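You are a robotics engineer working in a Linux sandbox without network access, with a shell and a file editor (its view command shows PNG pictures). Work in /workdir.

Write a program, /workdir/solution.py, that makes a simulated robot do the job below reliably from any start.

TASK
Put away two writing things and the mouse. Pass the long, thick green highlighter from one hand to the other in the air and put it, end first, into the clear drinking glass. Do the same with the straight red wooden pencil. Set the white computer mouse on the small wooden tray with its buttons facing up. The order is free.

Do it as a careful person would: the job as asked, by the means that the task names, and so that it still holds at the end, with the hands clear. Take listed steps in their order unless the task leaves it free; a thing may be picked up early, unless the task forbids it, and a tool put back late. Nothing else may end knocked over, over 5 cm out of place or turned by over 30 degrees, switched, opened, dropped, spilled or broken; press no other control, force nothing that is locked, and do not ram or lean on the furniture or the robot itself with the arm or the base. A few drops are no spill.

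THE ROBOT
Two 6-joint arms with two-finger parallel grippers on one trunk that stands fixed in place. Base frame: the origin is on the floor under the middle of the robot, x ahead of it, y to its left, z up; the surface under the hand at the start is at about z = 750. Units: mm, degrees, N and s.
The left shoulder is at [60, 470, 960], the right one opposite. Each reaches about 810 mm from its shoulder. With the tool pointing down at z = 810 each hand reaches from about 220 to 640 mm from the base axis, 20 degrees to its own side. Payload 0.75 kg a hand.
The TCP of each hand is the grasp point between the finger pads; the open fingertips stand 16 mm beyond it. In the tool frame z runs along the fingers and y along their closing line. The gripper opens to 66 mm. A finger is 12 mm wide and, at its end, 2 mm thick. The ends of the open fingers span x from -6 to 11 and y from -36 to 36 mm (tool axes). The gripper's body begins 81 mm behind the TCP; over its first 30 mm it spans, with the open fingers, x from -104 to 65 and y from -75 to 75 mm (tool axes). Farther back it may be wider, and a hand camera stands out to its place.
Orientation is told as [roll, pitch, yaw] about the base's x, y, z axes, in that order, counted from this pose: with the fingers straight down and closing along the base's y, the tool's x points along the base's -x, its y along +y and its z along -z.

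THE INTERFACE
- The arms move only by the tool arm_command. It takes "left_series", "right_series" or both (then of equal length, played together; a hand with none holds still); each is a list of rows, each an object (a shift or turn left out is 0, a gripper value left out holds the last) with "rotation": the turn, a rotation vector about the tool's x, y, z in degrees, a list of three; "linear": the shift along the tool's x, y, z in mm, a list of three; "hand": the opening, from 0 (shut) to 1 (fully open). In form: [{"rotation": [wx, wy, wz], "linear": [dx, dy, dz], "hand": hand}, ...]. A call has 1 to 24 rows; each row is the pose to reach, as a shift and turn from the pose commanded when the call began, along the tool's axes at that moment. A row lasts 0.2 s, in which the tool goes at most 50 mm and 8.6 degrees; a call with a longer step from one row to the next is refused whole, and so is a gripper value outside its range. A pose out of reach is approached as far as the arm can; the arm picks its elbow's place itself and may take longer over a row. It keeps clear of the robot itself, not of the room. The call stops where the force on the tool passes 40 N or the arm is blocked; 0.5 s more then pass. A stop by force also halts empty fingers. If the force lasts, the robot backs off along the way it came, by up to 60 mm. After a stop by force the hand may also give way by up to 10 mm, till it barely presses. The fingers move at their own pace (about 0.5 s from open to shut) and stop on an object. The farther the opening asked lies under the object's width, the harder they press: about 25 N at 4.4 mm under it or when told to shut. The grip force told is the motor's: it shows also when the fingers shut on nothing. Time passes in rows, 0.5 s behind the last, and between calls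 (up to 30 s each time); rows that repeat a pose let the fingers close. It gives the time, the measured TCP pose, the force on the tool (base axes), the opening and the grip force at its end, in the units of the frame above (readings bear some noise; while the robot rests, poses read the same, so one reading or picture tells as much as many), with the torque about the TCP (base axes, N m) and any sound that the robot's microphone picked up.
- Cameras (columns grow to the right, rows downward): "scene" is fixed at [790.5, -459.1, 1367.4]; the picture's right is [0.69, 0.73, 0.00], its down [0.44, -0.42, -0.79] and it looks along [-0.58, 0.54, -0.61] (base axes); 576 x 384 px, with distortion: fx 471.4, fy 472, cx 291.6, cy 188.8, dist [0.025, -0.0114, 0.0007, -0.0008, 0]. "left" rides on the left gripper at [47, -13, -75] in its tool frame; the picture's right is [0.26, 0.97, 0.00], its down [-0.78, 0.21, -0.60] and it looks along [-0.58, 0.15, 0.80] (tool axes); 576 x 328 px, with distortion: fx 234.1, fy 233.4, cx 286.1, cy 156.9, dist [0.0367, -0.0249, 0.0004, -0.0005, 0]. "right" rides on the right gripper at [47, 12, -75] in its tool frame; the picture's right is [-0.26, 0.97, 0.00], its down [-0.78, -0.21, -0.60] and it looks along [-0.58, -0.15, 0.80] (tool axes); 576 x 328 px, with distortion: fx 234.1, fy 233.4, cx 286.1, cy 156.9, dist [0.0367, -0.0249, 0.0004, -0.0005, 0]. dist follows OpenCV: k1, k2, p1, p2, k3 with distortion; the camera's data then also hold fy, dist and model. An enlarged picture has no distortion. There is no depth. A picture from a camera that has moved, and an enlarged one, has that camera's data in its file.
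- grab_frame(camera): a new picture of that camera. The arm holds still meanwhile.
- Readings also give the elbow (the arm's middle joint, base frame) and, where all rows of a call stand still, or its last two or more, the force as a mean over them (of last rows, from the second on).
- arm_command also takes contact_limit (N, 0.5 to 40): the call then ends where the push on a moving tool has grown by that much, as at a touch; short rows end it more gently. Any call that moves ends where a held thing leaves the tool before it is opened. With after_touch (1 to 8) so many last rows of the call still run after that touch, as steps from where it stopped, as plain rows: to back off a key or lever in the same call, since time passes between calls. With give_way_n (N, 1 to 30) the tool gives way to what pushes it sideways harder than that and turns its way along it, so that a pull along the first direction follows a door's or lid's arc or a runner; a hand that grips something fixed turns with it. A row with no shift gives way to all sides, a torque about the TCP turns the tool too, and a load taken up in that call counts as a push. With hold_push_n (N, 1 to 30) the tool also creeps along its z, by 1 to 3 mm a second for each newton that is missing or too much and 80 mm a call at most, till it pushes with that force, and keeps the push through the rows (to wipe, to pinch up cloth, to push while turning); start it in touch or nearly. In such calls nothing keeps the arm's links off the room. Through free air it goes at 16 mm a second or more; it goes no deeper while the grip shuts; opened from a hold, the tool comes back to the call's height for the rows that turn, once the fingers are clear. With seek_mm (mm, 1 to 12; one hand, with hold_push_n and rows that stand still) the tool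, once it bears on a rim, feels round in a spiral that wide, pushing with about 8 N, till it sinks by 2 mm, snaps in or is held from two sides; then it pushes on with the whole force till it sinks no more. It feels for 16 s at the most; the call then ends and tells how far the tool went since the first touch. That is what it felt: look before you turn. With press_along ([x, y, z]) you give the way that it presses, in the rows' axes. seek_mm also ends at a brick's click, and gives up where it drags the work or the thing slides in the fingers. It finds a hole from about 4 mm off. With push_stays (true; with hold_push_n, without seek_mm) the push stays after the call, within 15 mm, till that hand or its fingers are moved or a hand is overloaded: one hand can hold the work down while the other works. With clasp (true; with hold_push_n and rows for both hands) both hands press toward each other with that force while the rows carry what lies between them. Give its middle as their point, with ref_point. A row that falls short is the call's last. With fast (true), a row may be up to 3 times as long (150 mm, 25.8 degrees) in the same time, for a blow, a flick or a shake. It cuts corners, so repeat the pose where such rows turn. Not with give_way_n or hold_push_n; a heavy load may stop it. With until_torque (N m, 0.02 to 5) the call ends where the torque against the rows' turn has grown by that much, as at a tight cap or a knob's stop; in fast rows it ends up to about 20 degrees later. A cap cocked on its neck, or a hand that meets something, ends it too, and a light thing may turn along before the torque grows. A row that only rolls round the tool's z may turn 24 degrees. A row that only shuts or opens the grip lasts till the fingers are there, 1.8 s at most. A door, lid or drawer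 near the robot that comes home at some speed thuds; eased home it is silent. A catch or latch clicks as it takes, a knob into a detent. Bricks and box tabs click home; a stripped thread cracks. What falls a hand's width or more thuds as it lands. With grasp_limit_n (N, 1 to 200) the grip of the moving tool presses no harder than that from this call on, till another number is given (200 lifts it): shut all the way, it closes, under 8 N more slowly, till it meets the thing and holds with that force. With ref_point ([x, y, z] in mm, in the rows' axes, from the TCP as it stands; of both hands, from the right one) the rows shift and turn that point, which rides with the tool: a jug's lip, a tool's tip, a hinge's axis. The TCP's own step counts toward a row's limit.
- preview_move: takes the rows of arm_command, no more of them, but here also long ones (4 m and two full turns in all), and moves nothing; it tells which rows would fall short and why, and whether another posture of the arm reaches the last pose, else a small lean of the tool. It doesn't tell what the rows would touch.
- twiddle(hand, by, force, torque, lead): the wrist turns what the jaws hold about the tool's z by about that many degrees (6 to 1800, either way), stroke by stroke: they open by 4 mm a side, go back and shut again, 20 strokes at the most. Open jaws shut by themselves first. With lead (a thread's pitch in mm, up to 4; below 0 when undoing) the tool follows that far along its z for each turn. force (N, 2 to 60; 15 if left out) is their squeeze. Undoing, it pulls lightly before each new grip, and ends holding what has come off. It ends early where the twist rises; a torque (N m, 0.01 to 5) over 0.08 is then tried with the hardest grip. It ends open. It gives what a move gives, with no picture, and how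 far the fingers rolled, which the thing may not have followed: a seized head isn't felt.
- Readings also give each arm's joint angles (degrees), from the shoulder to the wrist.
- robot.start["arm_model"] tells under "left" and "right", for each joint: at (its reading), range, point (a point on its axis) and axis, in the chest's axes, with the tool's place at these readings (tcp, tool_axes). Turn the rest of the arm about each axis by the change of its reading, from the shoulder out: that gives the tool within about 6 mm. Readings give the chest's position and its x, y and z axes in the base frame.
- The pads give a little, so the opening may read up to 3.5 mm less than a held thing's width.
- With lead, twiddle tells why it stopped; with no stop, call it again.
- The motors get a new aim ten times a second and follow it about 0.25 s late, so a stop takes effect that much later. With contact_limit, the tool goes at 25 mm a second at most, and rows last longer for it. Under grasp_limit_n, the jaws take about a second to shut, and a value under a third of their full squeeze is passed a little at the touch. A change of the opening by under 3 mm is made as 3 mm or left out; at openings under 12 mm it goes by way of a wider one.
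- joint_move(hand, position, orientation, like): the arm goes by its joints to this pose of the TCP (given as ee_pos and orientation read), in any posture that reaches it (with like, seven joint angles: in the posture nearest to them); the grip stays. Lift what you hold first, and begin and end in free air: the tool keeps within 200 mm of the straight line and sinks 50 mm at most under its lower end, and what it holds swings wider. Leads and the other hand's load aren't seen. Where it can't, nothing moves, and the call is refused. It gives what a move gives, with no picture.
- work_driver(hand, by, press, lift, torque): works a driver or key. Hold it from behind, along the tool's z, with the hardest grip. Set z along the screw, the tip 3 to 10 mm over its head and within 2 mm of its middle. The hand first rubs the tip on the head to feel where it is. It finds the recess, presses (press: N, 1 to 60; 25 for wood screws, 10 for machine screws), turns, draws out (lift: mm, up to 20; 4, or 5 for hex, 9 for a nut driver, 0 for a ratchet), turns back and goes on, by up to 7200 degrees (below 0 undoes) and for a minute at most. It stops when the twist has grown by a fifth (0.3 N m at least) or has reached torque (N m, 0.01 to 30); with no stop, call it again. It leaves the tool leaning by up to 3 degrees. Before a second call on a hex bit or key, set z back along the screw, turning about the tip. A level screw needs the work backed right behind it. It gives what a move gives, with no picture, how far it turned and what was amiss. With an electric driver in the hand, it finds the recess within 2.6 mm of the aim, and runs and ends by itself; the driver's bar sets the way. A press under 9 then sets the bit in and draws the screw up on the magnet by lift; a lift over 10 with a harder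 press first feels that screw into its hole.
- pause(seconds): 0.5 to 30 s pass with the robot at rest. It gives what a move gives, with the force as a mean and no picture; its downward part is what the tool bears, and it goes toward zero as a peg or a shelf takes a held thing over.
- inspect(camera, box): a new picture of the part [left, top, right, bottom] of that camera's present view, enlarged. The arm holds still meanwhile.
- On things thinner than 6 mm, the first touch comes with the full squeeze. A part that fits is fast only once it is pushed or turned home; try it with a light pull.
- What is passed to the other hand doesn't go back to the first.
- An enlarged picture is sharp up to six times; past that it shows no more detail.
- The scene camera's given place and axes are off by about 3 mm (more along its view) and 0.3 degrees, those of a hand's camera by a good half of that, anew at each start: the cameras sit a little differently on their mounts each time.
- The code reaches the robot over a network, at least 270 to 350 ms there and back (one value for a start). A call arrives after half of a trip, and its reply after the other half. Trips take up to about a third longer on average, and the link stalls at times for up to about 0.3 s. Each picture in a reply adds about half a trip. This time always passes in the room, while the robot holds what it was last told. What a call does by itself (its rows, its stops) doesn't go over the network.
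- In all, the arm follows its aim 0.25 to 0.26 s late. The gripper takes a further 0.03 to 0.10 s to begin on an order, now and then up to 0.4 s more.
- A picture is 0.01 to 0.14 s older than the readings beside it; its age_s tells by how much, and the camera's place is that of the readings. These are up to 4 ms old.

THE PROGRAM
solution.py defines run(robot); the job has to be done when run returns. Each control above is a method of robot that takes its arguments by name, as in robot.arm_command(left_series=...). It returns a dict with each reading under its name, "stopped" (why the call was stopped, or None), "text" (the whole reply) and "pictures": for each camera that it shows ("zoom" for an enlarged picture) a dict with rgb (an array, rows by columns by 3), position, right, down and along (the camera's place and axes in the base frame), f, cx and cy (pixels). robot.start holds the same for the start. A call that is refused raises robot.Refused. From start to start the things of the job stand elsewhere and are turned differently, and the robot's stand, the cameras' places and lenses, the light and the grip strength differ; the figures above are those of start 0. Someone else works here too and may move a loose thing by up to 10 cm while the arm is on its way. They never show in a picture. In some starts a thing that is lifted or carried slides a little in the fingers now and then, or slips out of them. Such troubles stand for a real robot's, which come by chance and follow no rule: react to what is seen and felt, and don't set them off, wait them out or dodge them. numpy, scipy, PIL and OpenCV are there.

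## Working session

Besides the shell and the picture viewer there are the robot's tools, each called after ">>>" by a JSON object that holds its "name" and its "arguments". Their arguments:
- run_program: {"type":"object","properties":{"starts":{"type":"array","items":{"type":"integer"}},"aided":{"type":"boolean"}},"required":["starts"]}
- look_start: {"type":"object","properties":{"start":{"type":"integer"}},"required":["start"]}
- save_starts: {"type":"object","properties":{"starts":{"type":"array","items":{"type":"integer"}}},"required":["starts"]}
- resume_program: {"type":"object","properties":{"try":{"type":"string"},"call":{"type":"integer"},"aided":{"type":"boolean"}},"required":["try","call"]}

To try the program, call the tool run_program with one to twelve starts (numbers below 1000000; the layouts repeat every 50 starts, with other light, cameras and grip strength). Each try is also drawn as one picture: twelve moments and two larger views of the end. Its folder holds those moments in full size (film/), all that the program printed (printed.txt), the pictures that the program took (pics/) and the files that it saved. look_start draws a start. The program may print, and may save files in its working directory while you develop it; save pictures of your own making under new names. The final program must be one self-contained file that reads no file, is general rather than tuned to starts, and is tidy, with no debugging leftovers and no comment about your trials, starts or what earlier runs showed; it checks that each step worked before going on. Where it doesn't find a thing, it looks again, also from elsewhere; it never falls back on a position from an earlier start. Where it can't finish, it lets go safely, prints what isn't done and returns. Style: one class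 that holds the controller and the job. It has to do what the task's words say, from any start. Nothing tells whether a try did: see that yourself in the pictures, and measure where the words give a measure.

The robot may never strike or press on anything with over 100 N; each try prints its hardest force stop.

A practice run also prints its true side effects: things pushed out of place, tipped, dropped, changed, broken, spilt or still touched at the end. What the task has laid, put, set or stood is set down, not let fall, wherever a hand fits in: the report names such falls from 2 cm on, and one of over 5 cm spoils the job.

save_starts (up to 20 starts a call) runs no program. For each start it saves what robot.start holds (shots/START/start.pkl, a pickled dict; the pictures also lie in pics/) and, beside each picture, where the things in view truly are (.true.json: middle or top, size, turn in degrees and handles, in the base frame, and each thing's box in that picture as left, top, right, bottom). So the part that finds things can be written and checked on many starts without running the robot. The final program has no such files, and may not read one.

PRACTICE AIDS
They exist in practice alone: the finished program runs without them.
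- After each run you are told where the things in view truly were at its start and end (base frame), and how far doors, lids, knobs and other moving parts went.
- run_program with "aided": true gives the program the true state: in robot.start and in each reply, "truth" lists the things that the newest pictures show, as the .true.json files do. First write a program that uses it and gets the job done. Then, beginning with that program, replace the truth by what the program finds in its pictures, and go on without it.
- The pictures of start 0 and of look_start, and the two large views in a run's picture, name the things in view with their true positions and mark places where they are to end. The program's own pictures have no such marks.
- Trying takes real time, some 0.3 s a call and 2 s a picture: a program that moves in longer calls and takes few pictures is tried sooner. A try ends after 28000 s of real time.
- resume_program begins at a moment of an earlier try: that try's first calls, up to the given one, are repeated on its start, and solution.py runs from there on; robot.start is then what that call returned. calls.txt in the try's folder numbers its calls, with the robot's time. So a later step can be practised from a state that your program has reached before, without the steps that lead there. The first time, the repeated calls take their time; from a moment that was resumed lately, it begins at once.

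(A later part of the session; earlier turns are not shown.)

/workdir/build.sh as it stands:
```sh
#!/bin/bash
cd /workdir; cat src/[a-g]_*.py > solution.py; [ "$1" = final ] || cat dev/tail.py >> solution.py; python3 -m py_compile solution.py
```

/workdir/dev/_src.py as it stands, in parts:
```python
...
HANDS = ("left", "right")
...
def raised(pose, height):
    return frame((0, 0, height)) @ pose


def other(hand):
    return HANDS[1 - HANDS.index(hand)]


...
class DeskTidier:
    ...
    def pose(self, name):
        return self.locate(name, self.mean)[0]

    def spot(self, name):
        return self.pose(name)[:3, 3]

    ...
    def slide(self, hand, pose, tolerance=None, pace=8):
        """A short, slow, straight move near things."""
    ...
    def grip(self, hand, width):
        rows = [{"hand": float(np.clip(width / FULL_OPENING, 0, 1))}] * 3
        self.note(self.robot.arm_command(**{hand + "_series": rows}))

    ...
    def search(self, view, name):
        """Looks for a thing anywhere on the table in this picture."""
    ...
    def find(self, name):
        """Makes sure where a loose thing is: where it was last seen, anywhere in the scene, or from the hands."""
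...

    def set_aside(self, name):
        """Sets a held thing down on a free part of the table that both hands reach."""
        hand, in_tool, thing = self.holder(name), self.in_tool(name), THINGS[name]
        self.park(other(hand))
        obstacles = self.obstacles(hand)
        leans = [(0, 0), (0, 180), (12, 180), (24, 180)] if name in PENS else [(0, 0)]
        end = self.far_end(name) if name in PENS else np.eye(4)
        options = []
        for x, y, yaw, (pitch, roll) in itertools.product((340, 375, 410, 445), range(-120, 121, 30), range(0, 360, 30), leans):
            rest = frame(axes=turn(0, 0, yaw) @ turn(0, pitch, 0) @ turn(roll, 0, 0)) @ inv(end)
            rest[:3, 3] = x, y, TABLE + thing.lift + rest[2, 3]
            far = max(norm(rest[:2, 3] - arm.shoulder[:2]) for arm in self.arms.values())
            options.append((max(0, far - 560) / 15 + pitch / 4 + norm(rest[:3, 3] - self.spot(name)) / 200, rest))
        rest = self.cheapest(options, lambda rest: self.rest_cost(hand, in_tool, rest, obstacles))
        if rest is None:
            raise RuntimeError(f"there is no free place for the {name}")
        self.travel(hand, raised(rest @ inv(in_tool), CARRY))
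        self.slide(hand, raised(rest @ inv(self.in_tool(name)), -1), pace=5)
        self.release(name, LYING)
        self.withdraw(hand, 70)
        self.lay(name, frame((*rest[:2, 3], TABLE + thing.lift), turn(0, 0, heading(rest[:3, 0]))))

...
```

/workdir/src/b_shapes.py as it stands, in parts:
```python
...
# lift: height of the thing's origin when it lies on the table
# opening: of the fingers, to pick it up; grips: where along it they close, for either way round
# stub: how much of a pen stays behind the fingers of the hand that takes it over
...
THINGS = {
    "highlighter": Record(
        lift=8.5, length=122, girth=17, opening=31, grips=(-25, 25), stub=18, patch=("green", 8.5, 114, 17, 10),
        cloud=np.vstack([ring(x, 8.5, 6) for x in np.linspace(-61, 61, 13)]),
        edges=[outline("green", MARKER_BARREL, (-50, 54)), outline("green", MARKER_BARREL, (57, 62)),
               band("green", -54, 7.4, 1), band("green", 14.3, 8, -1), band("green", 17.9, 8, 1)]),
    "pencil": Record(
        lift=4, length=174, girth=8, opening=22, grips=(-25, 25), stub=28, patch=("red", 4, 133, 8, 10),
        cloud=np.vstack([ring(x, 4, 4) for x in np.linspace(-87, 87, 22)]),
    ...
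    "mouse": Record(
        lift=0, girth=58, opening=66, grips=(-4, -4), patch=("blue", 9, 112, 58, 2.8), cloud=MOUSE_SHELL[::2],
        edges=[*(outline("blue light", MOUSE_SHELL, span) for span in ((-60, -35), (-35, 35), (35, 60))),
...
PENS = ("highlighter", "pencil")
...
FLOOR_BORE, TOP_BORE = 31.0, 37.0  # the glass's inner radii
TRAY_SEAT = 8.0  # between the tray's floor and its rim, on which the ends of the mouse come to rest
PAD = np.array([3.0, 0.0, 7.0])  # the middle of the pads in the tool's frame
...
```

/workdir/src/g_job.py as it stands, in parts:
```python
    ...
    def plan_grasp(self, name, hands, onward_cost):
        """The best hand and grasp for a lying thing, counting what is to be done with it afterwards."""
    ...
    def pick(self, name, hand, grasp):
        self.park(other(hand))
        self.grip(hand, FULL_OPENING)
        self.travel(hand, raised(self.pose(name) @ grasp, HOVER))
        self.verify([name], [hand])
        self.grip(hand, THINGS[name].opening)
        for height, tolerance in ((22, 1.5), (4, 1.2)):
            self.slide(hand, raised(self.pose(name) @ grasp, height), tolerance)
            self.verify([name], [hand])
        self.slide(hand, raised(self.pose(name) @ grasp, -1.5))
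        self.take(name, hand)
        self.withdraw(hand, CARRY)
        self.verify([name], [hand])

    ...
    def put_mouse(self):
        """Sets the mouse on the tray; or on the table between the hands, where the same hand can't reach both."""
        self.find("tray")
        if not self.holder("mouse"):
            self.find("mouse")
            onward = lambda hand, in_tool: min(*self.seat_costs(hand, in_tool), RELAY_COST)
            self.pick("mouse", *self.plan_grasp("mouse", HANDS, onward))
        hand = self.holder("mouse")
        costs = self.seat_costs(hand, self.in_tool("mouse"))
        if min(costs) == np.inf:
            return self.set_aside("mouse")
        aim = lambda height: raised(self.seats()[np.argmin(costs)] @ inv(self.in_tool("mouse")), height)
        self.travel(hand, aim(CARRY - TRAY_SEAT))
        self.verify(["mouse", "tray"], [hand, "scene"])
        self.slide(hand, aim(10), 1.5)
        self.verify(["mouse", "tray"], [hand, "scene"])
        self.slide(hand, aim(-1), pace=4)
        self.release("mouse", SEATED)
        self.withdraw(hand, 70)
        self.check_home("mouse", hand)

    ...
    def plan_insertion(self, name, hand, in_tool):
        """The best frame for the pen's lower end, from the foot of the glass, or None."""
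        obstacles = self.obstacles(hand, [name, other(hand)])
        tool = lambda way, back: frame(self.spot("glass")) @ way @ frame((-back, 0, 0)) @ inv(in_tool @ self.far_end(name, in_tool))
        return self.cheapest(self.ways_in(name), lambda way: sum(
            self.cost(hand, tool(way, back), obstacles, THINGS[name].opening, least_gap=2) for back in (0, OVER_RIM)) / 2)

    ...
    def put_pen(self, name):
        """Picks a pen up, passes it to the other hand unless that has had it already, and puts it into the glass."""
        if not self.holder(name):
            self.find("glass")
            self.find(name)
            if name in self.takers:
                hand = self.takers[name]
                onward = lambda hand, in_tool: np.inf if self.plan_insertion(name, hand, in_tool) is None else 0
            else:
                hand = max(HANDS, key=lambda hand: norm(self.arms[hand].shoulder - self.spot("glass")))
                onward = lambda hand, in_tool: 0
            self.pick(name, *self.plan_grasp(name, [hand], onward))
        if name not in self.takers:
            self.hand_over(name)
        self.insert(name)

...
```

View /workdir/runs/009_start0/film.png

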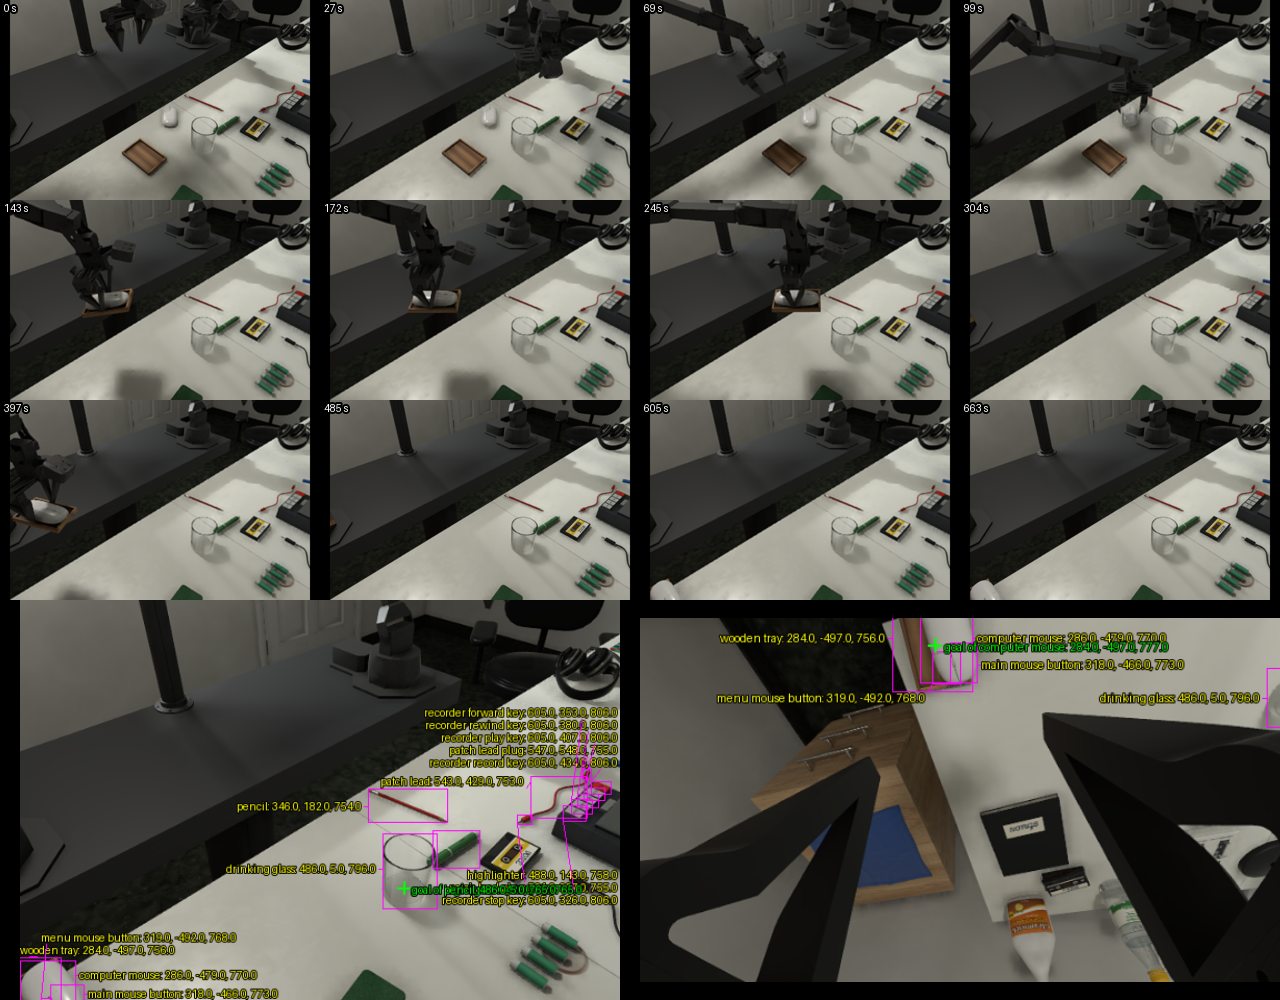

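```bash
cd /workdir && sed -n '/CAL/,$p' runs/009_start0/dbg.txt | head -90 | cut -c1-220
```

```text
[41 78s] CAL [(array([-2.1, -0.9,  0.8,  5.7, -0.9, -2.8]), array([-1.2,  1.6,  3.4])), (array([-0.2, -0.3,  0.6, -0.2, -0.8, -4.2]), array([ 1.1, -1.5,  1.9]))] {'high': array([489.4, 140.8]), 'penc': array([347.8, 180.
[42 78s]   see scene sur 2 glas 1.00[-0.  -0.2 -0. ] mous 1.00[-0. -0.  0.] tray 1.00[-0.  0.  0.]
[42 78s] DONE find ['tray'] cpu 0
[43 78s]   see scene sur 2 glas 1.00[-0.1  0.2 -0. ] mous 0.95[-0.1  0.1  0. ] penc 0.92[-0. -0. -0.] tray 1.00[-0.1  0.   0. ]
[43 78s] DONE find ['mouse'] cpu 0
[43 78s] DONE plan_grasp ['mouse'] cpu 0
[44 84s] grip right 66.0 -> 66.0 0.1
[46 92s] travel right [314.3  27.  811.1] miss [ 0.3 -1.2 -1.8] [ 0.   0.2 -0.2] q [ 63  52  56   0  73 -68] w 66.0 F [-12.4, -25.5, 0.9] cpu 0.1
[47 92s]   see right sur 8 mous 0.90[ 0.9 -0.9 -2.3] penc 1.00[-0.6 -0.7 -2.7]
[48 94s] grip right 66 -> 66.0 0.2
[51 99s] slide right [315.8  26.7 788.1] miss [0.9 0.3 1. ] [ 0.3 -0.1  0.1] q [ 63  53  56   0  71 -67] w 66.0 F [6.9, 15.6, 0.7] cpu 0.0
[52 99s]   see right sur 0 mous 0.91[ 0.1 -0.  -0.4] penc 1.00[ 0.  -0.1 -0.4]
[58 107s] slide right [315.9  26.7 770.1] miss [-0.2  0.1  0.3] [ 0.  -0.1  0.1] q [ 63  55  56   0  69 -67] w 66.0 F [10.9, 22.0, -7.7] cpu 0.0
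[59 107s]   see right sur 1 mous 0.96[ 0.1  0.3 -0.5] penc 1.00[-0.1  0.1 -0.5]
[60 109s] slide right [316.   26.5 764.6] miss [-0.2 -0.2  1. ] [ 0.1  0.  -0.1] q [ 63  55  57   0  68 -67] w 66.0 F [5.0, 11.0, 10.4] cpu 0.0
[61 110s] grip right 0 -> 56.9 24.7
[61 110s]   attach mouse right [-1.1 -0.  15.6] [-1.0, 0.0, -0.0]
[63 112s]   see right sur 1 mous 0.86[-0.3 -0.1 -0.3] penc 1.00[-0.1 -0.2 -0.2]
[63 112s]      held mous [-1.4 -0.1 15.4] ang -178.1 ('map-truth', array([ 2.1, -1.2,  0.4]))
[63 112s] DONE pick ['mouse', 'right'] cpu 1
[65 121s] travel right [ 391.5 -161.4  801.4] miss [ 0.3 -0.6  0.8] [-0.1  0.2  0.3] q [42 34 92  2 57 42] w 56.9 F [13.9, 13.9, -5.6] cpu 0.1
[66 121s]   see right sur 2 mous 0.98[ 0.2  0.3 -0.1] tray 1.00[1.1 0.3 0.5]
[66 121s]      held mous [-1.2  0.2 15.2] ang -179.0 ('map-truth', array([1.6, 0.5, 0.3]))
[67 121s]   see scene sur 2 glas 1.00[ 0.1  0.1 -0. ] mous 0.95[ 0.5 -0.3 -0.4] tray 1.00[ 0.6 -0.2 -0. ]
[67 121s]      held mous [-1.4  0.2 15.5] ang -179.1 ('map-truth', array([ 2.1,  0.1, -0.1]))
[70 126s] slide right [ 390.9 -161.5  783.5] miss [-0.2 -1.1  0. ] [-0.1  0.1  0.1] q [43 35 93  1 53 42] w 56.9 F [13.1, 12.4, -8.5] cpu 0.0
[71 126s]   see right sur 1 mous 0.97[ 0.1  0.1 -0.2] tray 1.00[ 0.5 -0.1  0.3]
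[71 126s]      held mous [-1.2  0.3 15.3] ang -179.4 ('map-truth', array([ 1.6, -0.6,  0.4]))
[72 126s]   see scene sur 2 glas 1.00[ 0.1  0.  -0. ] mous 0.99[ 0.4  0.1 -0.2] tray 1.00[0.5 0.1 0. ]
[72 126s]      held mous [-1.4  0.2 15.5] ang -179.4 ('map-truth', array([ 2. , -0.5,  0.2]))
[73 129s] slide right [ 390.7 -161.5  772.5] miss [-0.4 -1.2  1.5] [-0.1  0.2  0.2] q [43 36 94  0 51 43] w 56.9 F [-0.8, -0.3, 10.9] cpu 0.0
[74 131s] grip right 66 -> 63.1 0.1
[76 134s]   see right sur 0 tray 0.00 REJ
[76 134s]   adopt mouse right False [ 391.9 -161.4  758. ] sup 0.36 
[77 138s] travel right [ 299.9 -470.  1079.9] miss [-0.8  0.6  0.6] [-0.2  0.2 -0.2] q [  0 -22 108   0  95   4] w 63.0 F [1.3, 1.5, -11.4] cpu 0.0
[78 138s]   see scene sur 0 glas 1.00[ 0. -0. -0.] tray 0.00 REJ
[78 138s]   adopt mouse scene False [ 391.9 -161.4  758. ] sup 0.00 
[79 143s] travel right [ 336.2 -229.9  986.4] miss [-0.9  1.6  1.3] [-0.1  0.1 -0.1] q [ 41  -5 110   1  63   2] w 63.1 F [-10.0, -9.1, -5.5] cpu 0.0
[80 143s]   see right sur 0 glas 0.02 REJ tray 0.02 REJ
[80 143s]   adopt mouse right False [ 391.9 -161.4  758. ] sup 0.25 
[81 146s] travel right [ 385.6 -249.5  986.4] miss [-0.4 -0.5  0.4] [-0.2  0.1 -0.1] q [ 29   3 102  10  68 -48] w 63.1 F [-14.4, -6.3, -7.2] cpu 0.0
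[82 146s]   see right sur 0 glas 0.01 REJ high 0.00 REJ penc 0.02 REJ tray 0.05 REJ
[82 146s]   adopt mouse right False [ 391.9 -161.4  758. ] sup 0.37 
[83 152s] travel right [ 307.  -185.6  986.4] miss [-1.1  0.2  0. ] [-0.2  0.1 -0.2] q [ 54  -1 106  -9  67  53] w 63.1 F [8.9, 9.4, -1.4] cpu 0.0
[84 152s]   see right sur 0 tray 0.00 REJ
[84 152s]   adopt mouse right False [ 391.9 -161.4  758. ] sup 0.45 
[84 152s]   !! check_home ['mouse', 'right'] the mouse is not seen at the tray
[84 152s]   !! put_mouse [] the mouse is not seen at the tray
[85 155s] slide right [ 294.1 -187.2 1039.8] miss [-1.2  0.5  0.7] [-0.   0.3 -0.2] q [55 -4 99 -9 77 52] w 63.1 F [0.8, -0.9, -12.0] cpu 0.0
[86 159s] travel right [ 299.9 -470.  1079.9] miss [-1.2  0.   0.5] [-0.2 -0.3 -0.3] q [  0 -23 109   0  94   4] w 63.1 F [-9.7, 1.4, -11.9] cpu 0.0
[86 159s] DONE recover [] cpu 0
[87 159s]   see scene sur 0 glas 1.00[ 0. -0. -0.] tray 0.00 REJ
[89 159s]   adopt tray scene False [536. 212. 750.] sup 0.25 
[90 159s]   adopt tray scene False [594. 194. 750.] sup 0.24 
[91 159s]   adopt tray scene False [342. 212. 750.] sup 0.25 
[92 159s]   adopt tray scene False [358. 144. 750.] sup 0.23 
[94 159s]   adopt tray scene False [536. 212. 750.] sup 0.25 
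[95 159s]   adopt tray scene False [594. 196. 750.] sup 0.24 
[96 159s]   adopt tray scene False [342. 212. 750.] sup 0.25 
[97 159s]   adopt tray scene False [358. 144. 750.] sup 0.23 
[98 167s] grip right 66.0 -> 63.3 0.1
[99 170s] travel right [ 352.2 -215.1  996.2] miss [-0.   1.3  0. ] [-0.3 -0.  -0.1] q [41  5 96  1 77  2] w 63.3 F [-11.9, -11.3, -5.4] cpu 0.0
[100 170s]   see right sur 3 glas 0.31 REJ
[100 170s]   adopt tray right False [534.  62. 750.] sup 0.47 
[100 170s]   adopt tray right False [ 678. -100.  750.] sup 0.47 
[100 170s]   adopt tray right False [ 424. -304.  750.] sup 0.47 
[100 170s]   adopt tray right False [ 474. -286.  750.] sup 0.47 
[101 172s] grip right 66.0 -> 63.4 0.1
[102 174s] travel right [ 296.1 -217.6  996.2] miss [ 0.3 -0.7  0.1] [0.2 0.2 0.2] q [ 47  -3 105   0  76   2] w 63.4 F [12.2, 12.1, 1.7] cpu 0.0
[103 174s]   see right sur 0 glas 0.57 REJ high 0.57 REJ
[103 174s]   adopt tray right False [450.  68. 750.] sup 0.00 
[103 174s]   adopt tray right False [610. -76. 750.] sup 0.00 
[103 174s]   adopt tray right False [ 428. -278.  750.] sup 0.00 
[103 174s]   adopt tray right False [ 274. -136.  750.] sup 0.00 
[104 176s] grip right 66.0 -> 63.4 0.0
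[105 179s] travel right [ 425.  -209.4  996.2] miss [ 1.  -1.5 -1.3] [ 0.1  0.3 -0. ] q [35 17 80  0 82  2] w 63.4 F [-16.5, -11.4, -9.1] cpu 0.0
[106 179s]   see right sur 0 
[106 179s]   adopt tray right False [630.  34. 750.] sup 0.50 
[106 179s]   adopt tray right False [ 516. -314.  750.] sup 0.50 
[106 179s]   adopt tray right False [ 572. -336.  750.] sup 0.50 
[106 179s]   adopt tray right False [ 420. -130.  750.] sup 0.50 
[107 181s] grip right 66.0 -> 63.4 0.0
[108 184s] travel right [ 278.5 -362.6  996.2] miss [-1.5 -1.4 -0.9] [ 0.2  0.3 -0.3] q [ 26 -22 125   0  76   1] w 63.4 F [10.2, 6.3, 2.9] cpu 0.0
[109 184s]   see right sur 0 
[109 184s]   adopt tray right False [ 512. -150.  750.] sup 0.48 
[109 184s]   adopt tray right False [ 618. -338.  750.] sup 0.48 
[109 184s]   adopt tray right False [ 354. -478.  750.] sup 0.48 
[109 184s]   adopt tray right False [ 368. -522.  750.] sup 0.48 
[110 188s] travel right [ 299.9 -470.  1079.9] miss [-1.4 -1.6  1. ] [0.3 0.  0.4] q [  0 -23 108   0  95   4] w 63.4 F [-10.4, -1.2, -11.4] cpu 0.0
[111 189s] grip left 66.0 -> 66.0 0.1
```

```bash
cd /workdir && python3 - <<'E'
p='src/g_job.py'; s=open(p).read()
s=s.replace('''        self.slide(hand, raised(self.pose(name) @ grasp, -1.5))
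''','''        self.slide(hand, raised(self.pose(name) @ grasp, -1.5 if name in PENS else 1))
''')
s=s.replace('''        for height, tolerance in ((22, 1.5), (4, 1.2)):''','''        for height, tolerance in ((22, 1.5), (5, 1.2)):''')
s=s.replace('''        self.grip(hand, THINGS[name].opening)

    def rest_cost''','''        self.grip(hand, THINGS[name].loose)

    def rest_cost''')
s=s.replace("obstacles, THINGS[name].opening, least_gap=2)","obstacles, THINGS[name].loose, least_gap=2)")
s=s.replace('''                hand = self.takers[name]
                onward = lambda hand, in_tool: np.inf if self.plan_insertion(name, hand, in_tool) is None else 0
            else:
                hand = max(HANDS, key=lambda hand: norm(self.arms[hand].shoulder - self.spot("glass")))
                onward = lambda hand, in_tool: 0
            self.pick(name, *self.plan_grasp(name, [hand], onward))
''','''                hands = [self.takers[name]]
                onward = lambda hand, in_tool: np.inf if self.plan_insertion(name, hand, in_tool) is None else 0
            else:
                hands = HANDS
                onward = lambda hand, in_tool: max(0, norm(self.arms[other(hand)].shoulder - self.spot("glass")) - 650) / 8
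            self.pick(name, *self.plan_grasp(name, hands, onward))
''')
s=s.replace("self.slide(hand, aim(-1), pace=4)","self.slide(hand, aim(0), pace=4)")
open(p,'w').write(s)
p='src/b_shapes.py'; s=open(p).read()
s=s.replace("opening=31, grips=(-25, 25), stub=18, patch","opening=31, loose=31, grips=(-25, 25), stub=18,\n        patch")
s=s.replace("opening=22, grips=(-25, 25), stub=28, patch","opening=22, loose=24, grips=(-25, 25), stub=28,\n        patch")
s=s.replace("opening=66, grips=(-4, -4), patch","opening=66, loose=60.8, grips=(-4, -4),\n        patch")
s=s.replace("# opening: of the fingers, to pick it up; grips:","# opening, loose: of the fingers, to pick it up and to let it go; grips:")
s=s.replace("TRAY_SEAT = 8.0","TRAY_SEAT = 9.0")
open(p,'w').write(s)
E
./build.sh
```

```text
(no output)
```

>>> {"name": "run_program", "arguments": {"starts": [0], "aided": true}}

```text
start 0: the program ran to its end; ended at 378 s after 210 calls; force stops 0; side effects: none; picture: runs/010_start0/film.png
truly, at the start (base frame, mm): highlighter middle [488.0, 143.0, 758.0], turned -95.0 degrees; drinking glass middle [486.0, 5.0, 796.0], turned -67.0 degrees; pencil middle [346.0, 182.0, 754.0], turned 11.0 degrees; computer mouse middle [313.0, 28.0, 761.0], turned 44.0 degrees; wooden tray middle [390.0, -161.0, 756.0], turned 4.0 degrees; menu mouse button middle [300.0, 61.0, 761.0], slid to -0.0 (shut 0.0, open 1.0); scroll wheel middle [293.0, 48.0, 763.0], turned to -0.0 degrees (shut 0.0, open 360.0); main mouse button middle [281.0, 42.0, 761.0], slid to -0.0 (shut 0.0, open 1.0); cassette middle [565.0, 200.0, 756.0], turned -87.0 degrees; patch lead plug middle [531.0, 307.0, 755.0], turned -11.0 degrees; recorder stop key middle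 [605.0, 326.0, 806.0], slid to -0.0 (shut 0.0, open 3.0); recorder forward key middle [605.0, 353.0, 806.0], slid to -0.0 (shut 0.0, open 3.0); recorder rewind key middle [605.0, 380.0, 806.0], slid to -0.0 (shut 0.0, open 3.0); recorder play key middle [605.0, 407.0, 806.0], slid to -0.0 (shut 0.0, open 3.0)
truly, at the end (base frame, mm): highlighter middle [472.0, 8.0, 819.0], turned -180.0 degrees; drinking glass middle [486.0, 5.0, 796.0], turned -67.0 degrees; pencil middle [462.0, -4.0, 833.0], turned 176.0 degrees; computer mouse middle [389.0, -162.0, 768.0], turned -86.0 degrees; wooden tray middle [390.0, -162.0, 756.0], turned 4.0 degrees; patch lead middle [543.0, 429.0, 753.0]; recorder record key middle [605.0, 434.0, 806.0], slid to -0.0 (shut 0.0, open 3.0); patch lead plug middle [547.0, 548.0, 755.0], turned -171.0 degrees; recorder play key middle [605.0, 407.0, 806.0], slid to -0.0 (shut 0.0, open 3.0); recorder rewind key middle [605.0, 380.0, 806.0], slid to -0.0 (shut 0.0, open 3.0); recorder forward key middle [605.0, 353.0, 806.0], slid to -0.0 (shut 0.0, open 3.0); patch lead plug middle [531.0, 307.0, 755.0], turned -11.0 degrees; recorder stop key middle [605.0, 326.0, 806.0], slid to -0.0 (shut 0.0, open 3.0); menu mouse button middle [423.0, -173.0, 769.0], slid to -0.0 (shut 0.0, open 1.0)
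truly, parts that move: menu mouse button slides from 0 (shut) to 1 (open) mm: -0 at the start, -0 to -0 on the way, -0 at the end; scroll wheel turns from 0 (shut) to 360 (open) degrees: -0 at the start, -0 to -0 on the way, -0 at the end; main mouse button slides from 0 (shut) to 1 (open) mm: -0 at the start, -0 to -0 on the way, -0 at the end; recorder stop key slides from 0 (shut) to 3 (open) mm: -0 at the start, -0 to -0 on the way, -0 at the end; recorder forward key slides from 0 (shut) to 3 (open) mm: -0 at the start, -0 to -0 on the way, -0 at the end; recorder rewind key slides from 0 (shut) to 3 (open) mm: -0 at the start, -0 to -0 on the way, -0 at the end; recorder play key slides from 0 (shut) to 3 (open) mm: -0 at the start, -0 to -0 on the way, -0 at the end; recorder record key slides from 0 (shut) to 3 (open) mm: -0 at the start, -0 to -0 on the way, -0 at the end
All three things are put away.
```

View /workdir/runs/010_start0/film.png

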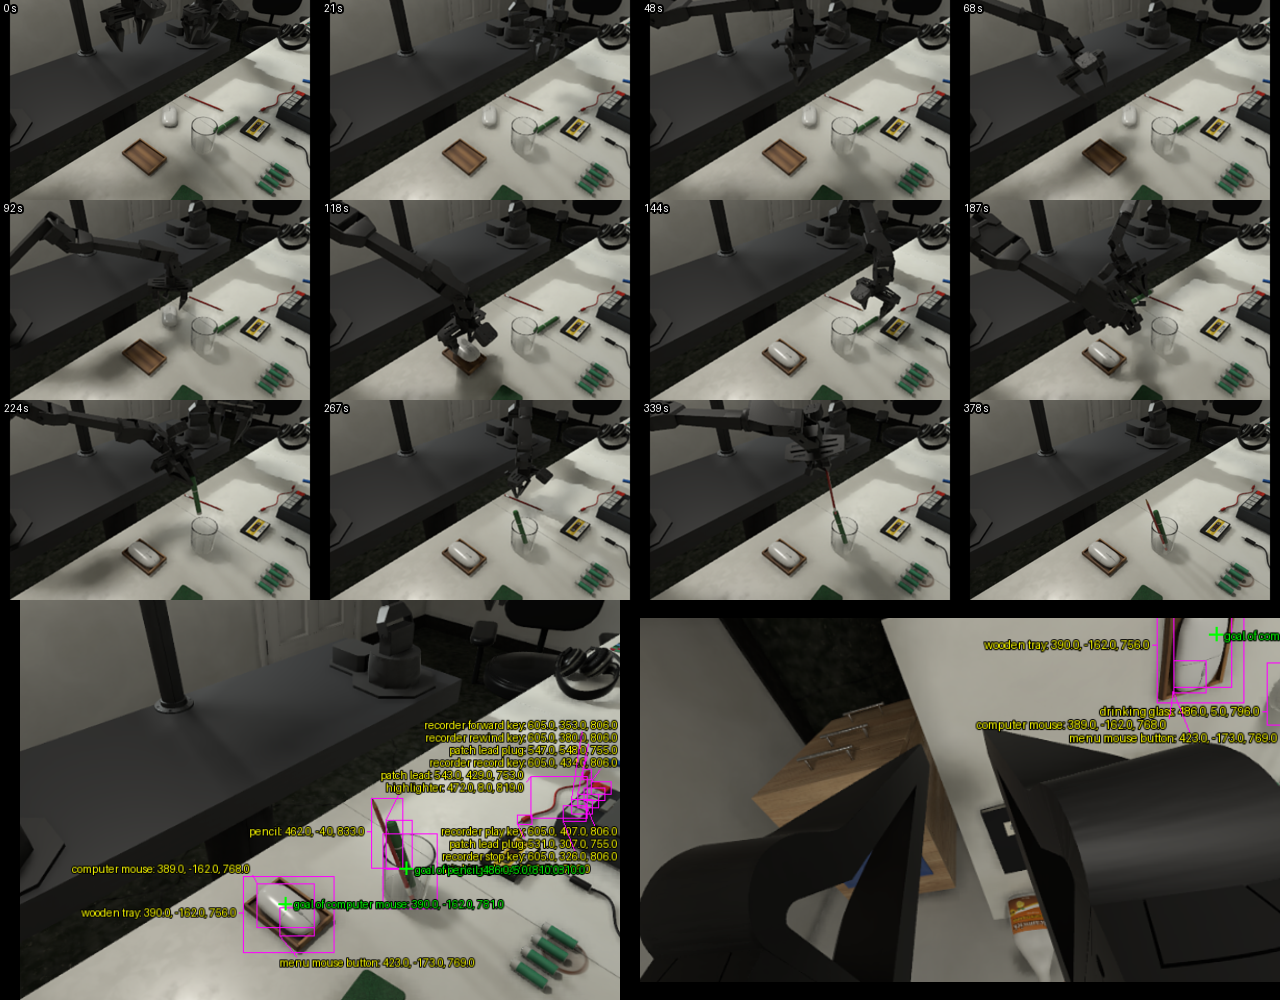

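```bash
cd /workdir; sed -n '/DONE pick ..mouse/,$p' runs/010_start0/dbg.txt | sed -n '12,135p' | cut -c1-200
```

```text
[70 125s] slide right [ 391.4 -161.4  774.1] miss [-0.7 -0.6 -0.4] [-0.   0.2  0.2] q [43 36 94  1 51 42] w 56.9 F [3.0, 2.6, 7.2] cpu 0.0
[71 126s] grip right 60.8 -> 60.9 0.1
[73 129s]   see right sur 0 tray 0.88[-0.4 -0.7  0. ]
[73 129s]   adopt mouse right True [ 392.1 -161.7  759. ] sup 0.99 (array([ 391.6, -162.2,  758.4]), [1.0, 0.07, -0.0])
[73 129s] DONE check_home ['mouse', 'right'] cpu 0
[73 129s] DONE put_mouse [] cpu 2
[74 129s]   see scene sur 1 glas 0.98[-0.1  0.2  0. ] high 0.81[ 0.  0. -0.] mous 1.00[-0.  -0.1 -0.1] penc 1.00[ 0. -0. -0.] tray 1.00[-0.2 -0.   0. ]
[74 129s] DONE find ['glass'] cpu 0
[75 129s]   see scene sur 0 glas 0.95[0. 0. 0.] high 0.81[-0. -0. -0.] penc 0.91[ 0.  0. -0.]
[75 129s] DONE find ['highlighter'] cpu 0
[75 129s] DONE plan_grasp ['highlighter'] cpu 0
[76 135s] travel right [ 299.9 -470.  1079.9] miss [-0.8 -0.7  1.9] [ 0.3 -0.4 -0.2] q [  0 -23 108   0  95   4] w 60.9 F [0.3, 1.7, -10.3] cpu 0.0
[77 137s] grip left 66.0 -> 66.0 0.1
[79 144s] travel left [491.6 163.4 811. ] miss [-1.2 -1.5 -1.7] [0.3 0.  0.1] q [ 38  46  67  -6  68 -57] w 66.0 F [-14.5, 12.6, 2.5] cpu 0.0
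[80 144s]   see left sur 7 high 0.99[ 0.4  0.2 -2. ] mous 0.86[ 0.2  1.  -2.5] tray 0.87[ 0.2  1.1 -2.2]
[81 146s] grip left 31 -> 31.0 0.0
[83 149s] slide left [491.7 163.3 788. ] miss [-0.7  0.6 -0.5] [ 0.1  0.2 -0. ] q [ 38  48  69  -6  65 -57] w 31.0 F [17.3, -13.1, -6.2] cpu 0.0
[84 149s]   see left sur 2 high 0.99[ 0.3  0.  -0.3] penc 0.84[ 1.  -0.1 -0.3] tray 0.30 REJ
[86 152s] slide left [491.5 162.7 771. ] miss [-0.7 -0.1  0.8] [-0.  -0.2  0.2] q [ 38  49  69  -6  62 -57] w 31.0 F [17.6, -12.8, -5.9] cpu 0.0
[87 152s]   see left sur 0 high 0.99[ 0.   0.2 -0.2]
[88 154s] slide left [491.7 162.5 764.5] miss [ 2.5 -0.7  2.2] [-0.5 -0.1 -0.1] q [ 38  50  68  -6  62 -57] w 31.6 F [-18.6, 13.5, 8.4] cpu 0.0
[89 156s] grip left 0 -> 14.8 25.1
[89 156s]   attach highlighter left [-21.1   0.    8.5] [-1.0, -0.0, 0.0]
[91 158s]   see left sur 1 high 0.99[-0.9 -0.5 -1.2]
[91 158s]      held high [-22.1  -0.5   7.2] ang 179.6 ('map-truth', array([ 1.4, -2. ,  0.3]))
[91 158s] DONE pick ['highlighter', 'left'] cpu 1
[91 158s] DONE plan_meeting ['highlighter'] cpu 0
[92 160s] grip right 66.0 -> 65.8 0.1
[94 167s] travel left [365.1  43.1 880.1] miss [-0.3 -2.1  0.2] [-0.2 -0.2  0.3] q [ 71  32  91 -62  54  16] w 14.7 F [-5.1, 13.8, 3.2] cpu 0.2
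[95 167s]   see left sur 2 glas 1.00[ 0.3  1.4 -0.3] high 0.99[ 0.   0.1 -0.2]
[95 167s]      held high [-22.   -0.4   7.1] ang 179.8 ('map-truth', array([ 2.8, -2.5, -1.3]))
[96 167s]   see scene sur 4 glas 1.00[ 0.  -0.3  0. ] high 0.99[-1.4  0.1  0.7] penc 1.00[-0.1 -0.3 -0. ]
[96 167s]      held high [-22.   -0.4   6.9] ang -179.8 ('map-truth', array([ 1.4, -1.5, -0.6]))
[98 178s] travel right [395.5 -69.6 904.9] miss [ 0.7 -0.  -0.8] [-0.2 -0.3 -0. ] q [ 31  41  77  61  80 123] w 65.8 F [-18.4, -10.9, 1.9] cpu 0.1
[99 178s]   see right sur 1 high 0.97[ 0.1  0.3 -0.8] mous 1.00[ 0.5 -0.3  0.4] tray 0.99[ 0.5 -0.3  0.3]
[99 178s]      held high [-22.9  -0.3   7.6] ang 179.9 ('map-truth', array([ 2.3, -3.5, -0.3]))
[100 178s]   see left sur 2 glas 1.00[ 0.3  0.3 -0.2] high 1.00[ 0.8  0.1 -0.4]
[100 178s]      held high [-22.   -0.2   7.2] ang 179.7 ('map-truth', array([ 1.4, -2. , -0.5]))
[102 182s] slide right [379.7 -48.6 888.2] miss [-0.8 -0.4 -0.1] [ 0.3 -0.1 -0.1] q [ 34  42  78  63  77 121] w 65.8 F [-0.7, 1.3, -8.3] cpu 0.0
[103 182s]   see right sur 1 high 0.97[ 0.4 -0.3 -0. ] mous 1.00[-0.  -0.5 -0.2] tray 1.00[-0.  -0.4 -0.2]
[103 182s]      held high [-21.7  -0.1   7.2] ang 179.8 ('map-truth', array([ 1.9, -2.8, -0.2]))
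[104 182s]   see left sur 1 glas 1.00[ 0.1  0.2 -0.1] high 0.99[-0.2  0.  -0.2]
[104 182s]      held high [-21.8  -0.1   6.9] ang 179.4 ('map-truth', array([ 1.3, -2.1, -0.6]))
[108 189s] slide right [369.1 -33.2 876.9] miss [ 1.   0.1 -0.9] [-0.2 -0.  -0.2] q [ 36  44  78  64  74 121] w 65.8 F [-15.6, -11.9, 4.0] cpu 0.0
[109 189s]   see right sur 2 high 0.98[-0.   0.1  0.4] mous 1.00[0.  0.2 0.5] tray 1.00[0.  0.2 0.4]
[109 189s]      held high [-21.8  -0.1   6.9] ang 179.8 ('map-truth', array([ 1.5, -3.2,  0.4]))
[110 189s]   see left sur 1 glas 1.00[0.2 0.2 0.1] high 1.00[0.  0.1 0. ]
[110 189s]      held high [-21.8  -0.1   6.9] ang 179.5 ('map-truth', array([ 1.1, -2.5, -0.1]))
[111 191s] slide right [368.8 -33.6 876.5] miss [-0.3 -0.7  0.1] [-0.2  0.1 -0.1] q [ 36  43  79  64  74 121] w 65.8 F [18.7, 12.8, -6.7] cpu 0.0
[112 193s] grip right 0 -> 15.8 25.1
[112 193s]   attach highlighter right [32.8  0.  38.4] [-0.7, -0.0, -0.71]
[113 194s] grip left 45 -> 44.7 0.1
[114 197s] slide left [323.8  39.  917.5] miss [-1.5  1.1 -0.2] [ 0.3 -0.1  0.1] q [ 76  26  93 -58  59  15] w 44.7 F [5.1, -15.0, -5.4] cpu 0.0
[115 197s]   see left sur 5 glas 0.96[ 0.8 -0.9  0.4] high 0.99[ 0.7 -0.1  0.6] mous 0.88[ 0.9 -1.6  0.5] tray 1.00[ 0.8 -1.3  0.3]
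[115 197s]      held high [33.2  0.2 38.2] ang -134.3 ('map-truth', array([ 1.3, -2.9,  0.5]))
[116 197s]   see right sur 1 high 0.97[-0.1 -0.4 -0. ]
[116 197s]      held high [33.  -0.2 38.2] ang -134.4 ('map-truth', array([ 0.7, -3. , -0.4]))
[118 205s] travel left [ 300.1  470.  1079.9] miss [-1.  -0.5  3.1] [ 0.2 -0.3  0.3] q [  2 -22 108  -5  95   2] w 44.7 F [-0.1, -1.2, -7.6] cpu 0.1
[118 205s] DONE hand_over ['highlighter'] cpu 2
[119 205s]   see scene sur 0 glas 1.00[0.1 0.1 0. ] mous 1.00[-0.1 -0.1 -0. ] penc 1.00[-0. -0. -0.] tray 1.00[-0.1 -0.1 -0. ]
[119 205s] DONE find ['glass'] cpu 0
[122 219s] travel right [422.5   4.3 981.3] miss [ 0.3  0.  -2.7] [0.1 0.6 0. ] q [ 69  36  72 -68  64 103] w 15.8 F [-8.2, -18.7, -0.8] cpu 0.2
[124 225s] travel left [ 435.   132.3 1071.4] miss [ 1.6 -2.4  0.9] [-0.2 -0.6  0. ] q [ 38  16  71  11  74 -38] w 44.7 F [-13.9, 11.0, -7.5] cpu 0.0
[125 225s]   see left sur 2 glas 0.93[ 0.  -0.5  0.4] high 0.97[ 1.4 -1.7  0.8] mous 0.99[ 0.2 -0.2  0.4] tray 1.00[ 0.1 -0.   0.4]
[125 225s]      held high [34.6  0.2 37.2] ang -134.1 ('map-truth', array([-0.3, -1.2,  1.6]))
[126 225s]   see scene sur 2 glas 1.00[0.3 0.1 0. ] high 0.98[ 0.7 -0.1 -0.4] penc 0.81[-0.1 -0.  -0. ]
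[126 225s]      held high [34.6  0.2 37.9] ang -134.2 ('map-truth', array([ 0.4, -1.2,  1.2]))
[130 232s] slide right [430.1   4.4 963.8] miss [ 0.1 -1.5 -0.2] [0.3 0.3 0.1] q [ 68  38  72 -69  63 104] w 15.8 F [2.3, 3.4, -7.4] cpu 0.0
[131 232s]   see left sur 1 glas 0.92[ 0.1 -0.1  0.1] high 0.98[-0.1  0.  -0.2] mous 1.00[-0.  -0.1  0.2] tray 1.00[-0.1  0.1  0.2]
[131 232s]      held high [34.3  0.4 37.8] ang -134.3 ('map-truth', array([ 0.5, -0.3,  2. ]))
[132 232s]   see scene sur 0 glas 0.93[-0. -0.  0.] high 0.99[0.1 0.  0. ] penc 0.82[-0. -0.  0.]
[132 232s]      held high [34.2  0.3 37.9] ang -134.2 ('map-truth', array([ 0.6, -0.3,  1. ]))
[134 238s] slide right [459.    4.6 880.4] miss [0.6 0.9 0.8] [-0.6  0.1 -0.1] q [ 65  48  71 -75  57 113] w 15.8 F [10.0, 22.6, -8.2] cpu 0.0
[135 238s]   see left sur 0 glas 0.95[ 0.1 -0.2 -0.1] high 0.84[-0.8  0.3 -1. ]
[135 238s]      held high [33.1  0.2 37.7] ang -134.2 ('map-truth', array([0.4, 0.4, 2.8]))
[136 238s]   see scene sur 3 glas 0.98[ 0.3  0.  -0. ] high 0.97[ 0.7 -1.  -1.4] mous 0.99[ 0.1 -0.  -0. ] penc 0.96[0. 0. 0.] tray 1.00[ 0.  0. -0.]
[136 238s]      held high [34.  -0.3 38.7] ang -134.0 ('map-truth', array([ 1.1, -0.6,  1.4]))
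[137 240s] slide right [462.3   4.6 869.3] miss [0.4 1.8 2. ] [-0.5  0.   0. ] q [ 65  49  70 -76  57 114] w 15.8 F [-10.1, -16.4, 6.9] cpu 0.0
[138 242s] grip right 31 -> 30.8 0.1
[139 244s] slide right [414.2   6.7 892.9] miss [-0.9 -0.8  0.3] [0.3 0.4 0.4] q [ 70  43  77 -74  61 116] w 30.8 F [8.1, 19.9, -6.6] cpu 0.0
[140 244s]   see left sur 0 glas 0.87[ 0.1 -0.1 -0.2] mous 1.00[-0.2 -0.1 -0.2] tray 1.00[-0.2 -0.1 -0.2]
[140 244s]   adopt highlighter left True [498.1   4.7 818.8] sup 0.00 (array([474.1,   4.6, 816.4]), [-0.47, -0.04, 0.88])
[140 244s] DONE check_home ['highlighter', 'left'] cpu 1
[140 244s] DONE insert ['highlighter'] cpu 3
[141 244s]   see scene sur 4 glas 0.88[ 0.3 -0.5 -0. ] high 0.97[-1.1  1.8  4.2] mous 1.00[ 0.1 -0.  -0. ] penc 1.00[ 0.1 -0.   0. ] tray 1.00[ 0. -0.  0.]
[141 244s] DONE find ['glass'] cpu 0
[142 244s]   see scene sur 2 glas 0.89[-0.  -0.2 -0. ] high 0.98[-0.1 -0.   0. ] penc 0.98[ 0. -0. -0.]
[142 244s] DONE find ['pencil'] cpu 0
[142 244s] DONE plan_grasp ['pencil'] cpu 0
[144 255s] travel right [ 299.9 -470.  1079.9] miss [-0.1  0.5  2.3] [-0.3 -0.1 -0.3] q [  0 -22 108   1  95   4] w 30.8 F [-0.4, 2.0, -10.0] cpu 0.1
[145 257s] grip left 66.0 -> 65.7 0.1
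[147 264s] travel left [326.6 176.6 811. ] miss [ 0.  -0.  -1.4] [-0.2 -0.2  0.4] q [ 50  24 108  -6  49  61] w 65.7 F [2.6, -2.4, 6.0] cpu 0.1
[148 264s]   see left sur 0 penc 1.00[-0.5 -0.1 -0.1]
[149 266s] grip left 22 -> 21.8 0.1
[150 267s] slide left [327.  176.7 788. ] miss [ 0.1  0.2 -0.6] [0.2 0.2 0.2] q [ 50  27 108  -5  45  60] w 21.8 F [1.7, -2.7, 4.7] cpu 0.0
[151 267s]   see left sur 0 penc 1.00[-0.7 -0.  -0.1]
[154 272s] slide left [327.6 176.8 771. ] miss [ 0.6 -0.7  0.5] [ 0.3 -0.1  0.1] q [ 50  30 109  -5  43  61] w 21.8 F [4.5, -5.7, -0.7] cpu 0.0
[155 272s]   see left sur 0 penc 0.78[-0.5 -0.2  0. ]
[156 274s] slide left [328.1 176.8 764.5] miss [ 1.5 -2.3  1.9] [ 0.2 -0.1 -0.1] q [ 50  31 108  -5  42  61] w 22.2 F [-8.8, 10.3, 7.8] cpu 0.0
[157 275s] grip left 0 -> 6.1 25.6
[157 275s]   attach pencil left [-19.9   0.   12.6] [-1.0, 0.0, 0.0]
[159 277s]   see left sur 0 penc 1.00[ 0.1  0.  -0.1]
[159 277s]      held penc [-19.8   0.   12.5] ang 178.5 ('map-truth', array([ 3. , -1.9, -1.3]))
[159 277s] DONE pick ['pencil', 'left'] cpu 1
[159 277s] DONE plan_meeting ['pencil'] cpu 0
[160 280s] grip right 66.0 -> 65.7 0.1
[162 286s] travel left [361.5  67.1 883.5] miss [-0.7  0.4 -3.8] [ 0.3 -0.1  0.5] q [ 70  27  99 -64  50  18] w 6.1 F [1.7, -3.7, 4.0] cpu 0.0
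[163 286s]   see left sur 0 penc 0.93[ 0.1 -0.   0.6]
[163 286s]      held penc [-19.7   0.   13.1] ang 177.3 ('map-truth', array([ 3. , -1.6, -1.1]))
[164 286s]   see scene sur 1 glas 0.88[-0.  0.  0.] high 0.99[-0. -0.  0.] penc 0.86[-1.7  0.5  1.4]
[164 286s]      held penc [-19.3  -0.3  11. ] ang -179.9 ('map-truth', array([ 1.3, -1.1,  0.3]))
[166 296s] travel right [393.7 -56.6 901.9] miss [ 0.1  0.3 -1.1] [-0.  -0.4 -0.3] q [ 32  42  76  62  78 124] w 65.7 F [-17.6, -11.7, 2.0] cpu 0.1
[167 296s]   see right sur 0 mous 1.00[-0.1 -0.3  0. ] penc 1.00[ 0.2 -0.4  0.3] tray 0.96[-0.1 -0.3  0. ]
[167 296s]      held penc [-18.8  -0.2  10.8] ang -179.8 ('map-truth', array([ 1.3, -2.1,  1. ]))
[168 296s]   see left sur 0 penc 0.97[ 0. -0. -0.]
[168 296s]      held penc [-18.8  -0.3  10.8] ang -179.8 ('map-truth', array([ 1.1, -1.7,  0.5]))
[171 302s] slide right [376.3 -32.6 883.2] miss [0.2 0.  0.2] [-0.2 -0.1 -0.1] q [ 36  43  77  64  74 123] w 65.7 F [-0.2, -1.3, -8.1] cpu 0.0
[172 302s]   see right sur 0 mous 1.00[0.  0.2 0.2] penc 1.00[ 0.4 -0.   0.4] tray 1.00[0.  0.2 0.2]
[172 302s]      held penc [-18.3  -0.3  10.6] ang -179.9 ('map-truth', array([ 2.1, -1.9,  0.5]))
[173 302s]   see left sur 0 penc 0.93[ 0.  -0.  -0.1]
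[173 302s]      held penc [-18.3  -0.3  10.6] ang -179.9 ('map-truth', array([ 1.6, -1.1,  1.1]))
[175 306s] slide right [365.3 -16.2 871.5] miss [0.1 0.  1.5] [-0.1 -0.1 -0.2] q [ 38  45  77  66  72 122] w 65.7 F [17.9, 13.6, -6.7] cpu 0.0
[176 306s]   see right sur 0 penc 0.98[0.1 0.  0.1] tray 1.00[0.1 0.2 0.1]
[176 306s]      held penc [-18.3  -0.3  10.4] ang -179.7 ('map-truth', array([ 1.9, -1.7,  1.1]))
```

```bash
cd /workdir && cat > dev/s.py <<'E'
"""summary of anomalies: s.py RUN [starts]"""
import sys,glob,re,numpy as np
run=sys.argv[1]
ds=sorted(glob.glob(f'/workdir/runs/{int(run):03d}_start*'),key=lambda d:int(d.split('start')[1]))
for d in ds:
    if sys.argv[2:] and d.split('start')[1] not in sys.argv[2:]: continue
    print('==',d.split('/')[-1]); last={}; cal=False
    for l in open(d+'/dbg.txt'):
        l=l.rstrip(); tag=l[:l.find(']')+1]
        if 'CAL' in l: cal=True
        nums=lambda t:np.array(re.findall(r'-?\d+\.?\d*',t),float)
        if '!!' in l:
            m=l.split('] ',2)[-1]
            if last.get('err')!=(tag,m): print(l[:170])
            last['err']=(tag,m)
        elif 'STOP' in l or 'Traceback' in l or 'Error' in l or 'set_aside' in l or 'NOTE' in l: print(l[:200])
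        elif ' attach ' in l: last[l.split('attach ')[1][:4]]=None
        elif ' held ' in l:
            n=l.split('held ')[1][:4]; v=nums(l.split('held ')[1].split("('map")[0])
            p=last.get(n)
            if p is not None:
                da=(v[3]-p[3]+180)%360-180
                if np.abs(v[:3]-p[:3]).max()>3 or abs(da)>4: print(tag,'slid',n,(v[:3]-p[:3]).round(1),'%.0f deg'%da)
            last[n]=v
        elif '] slide ' in l:
            v=nums(l.split('miss')[1].split('q')[0])
            if np.abs(v[:3]).max()>4: print(l[:170])
        elif ' see ' in l and cal:
            m=re.search(r'sur (\d+)',l)
            if m and int(m[1])>20: print(l[:190])
        elif ' adopt ' in l and cal and ' True ' in l and not re.search(r'\] +adopt (highlighter|pencil|mouse) (left|right) ',l): print(l[:150])
E
```

```text
(no output)
```

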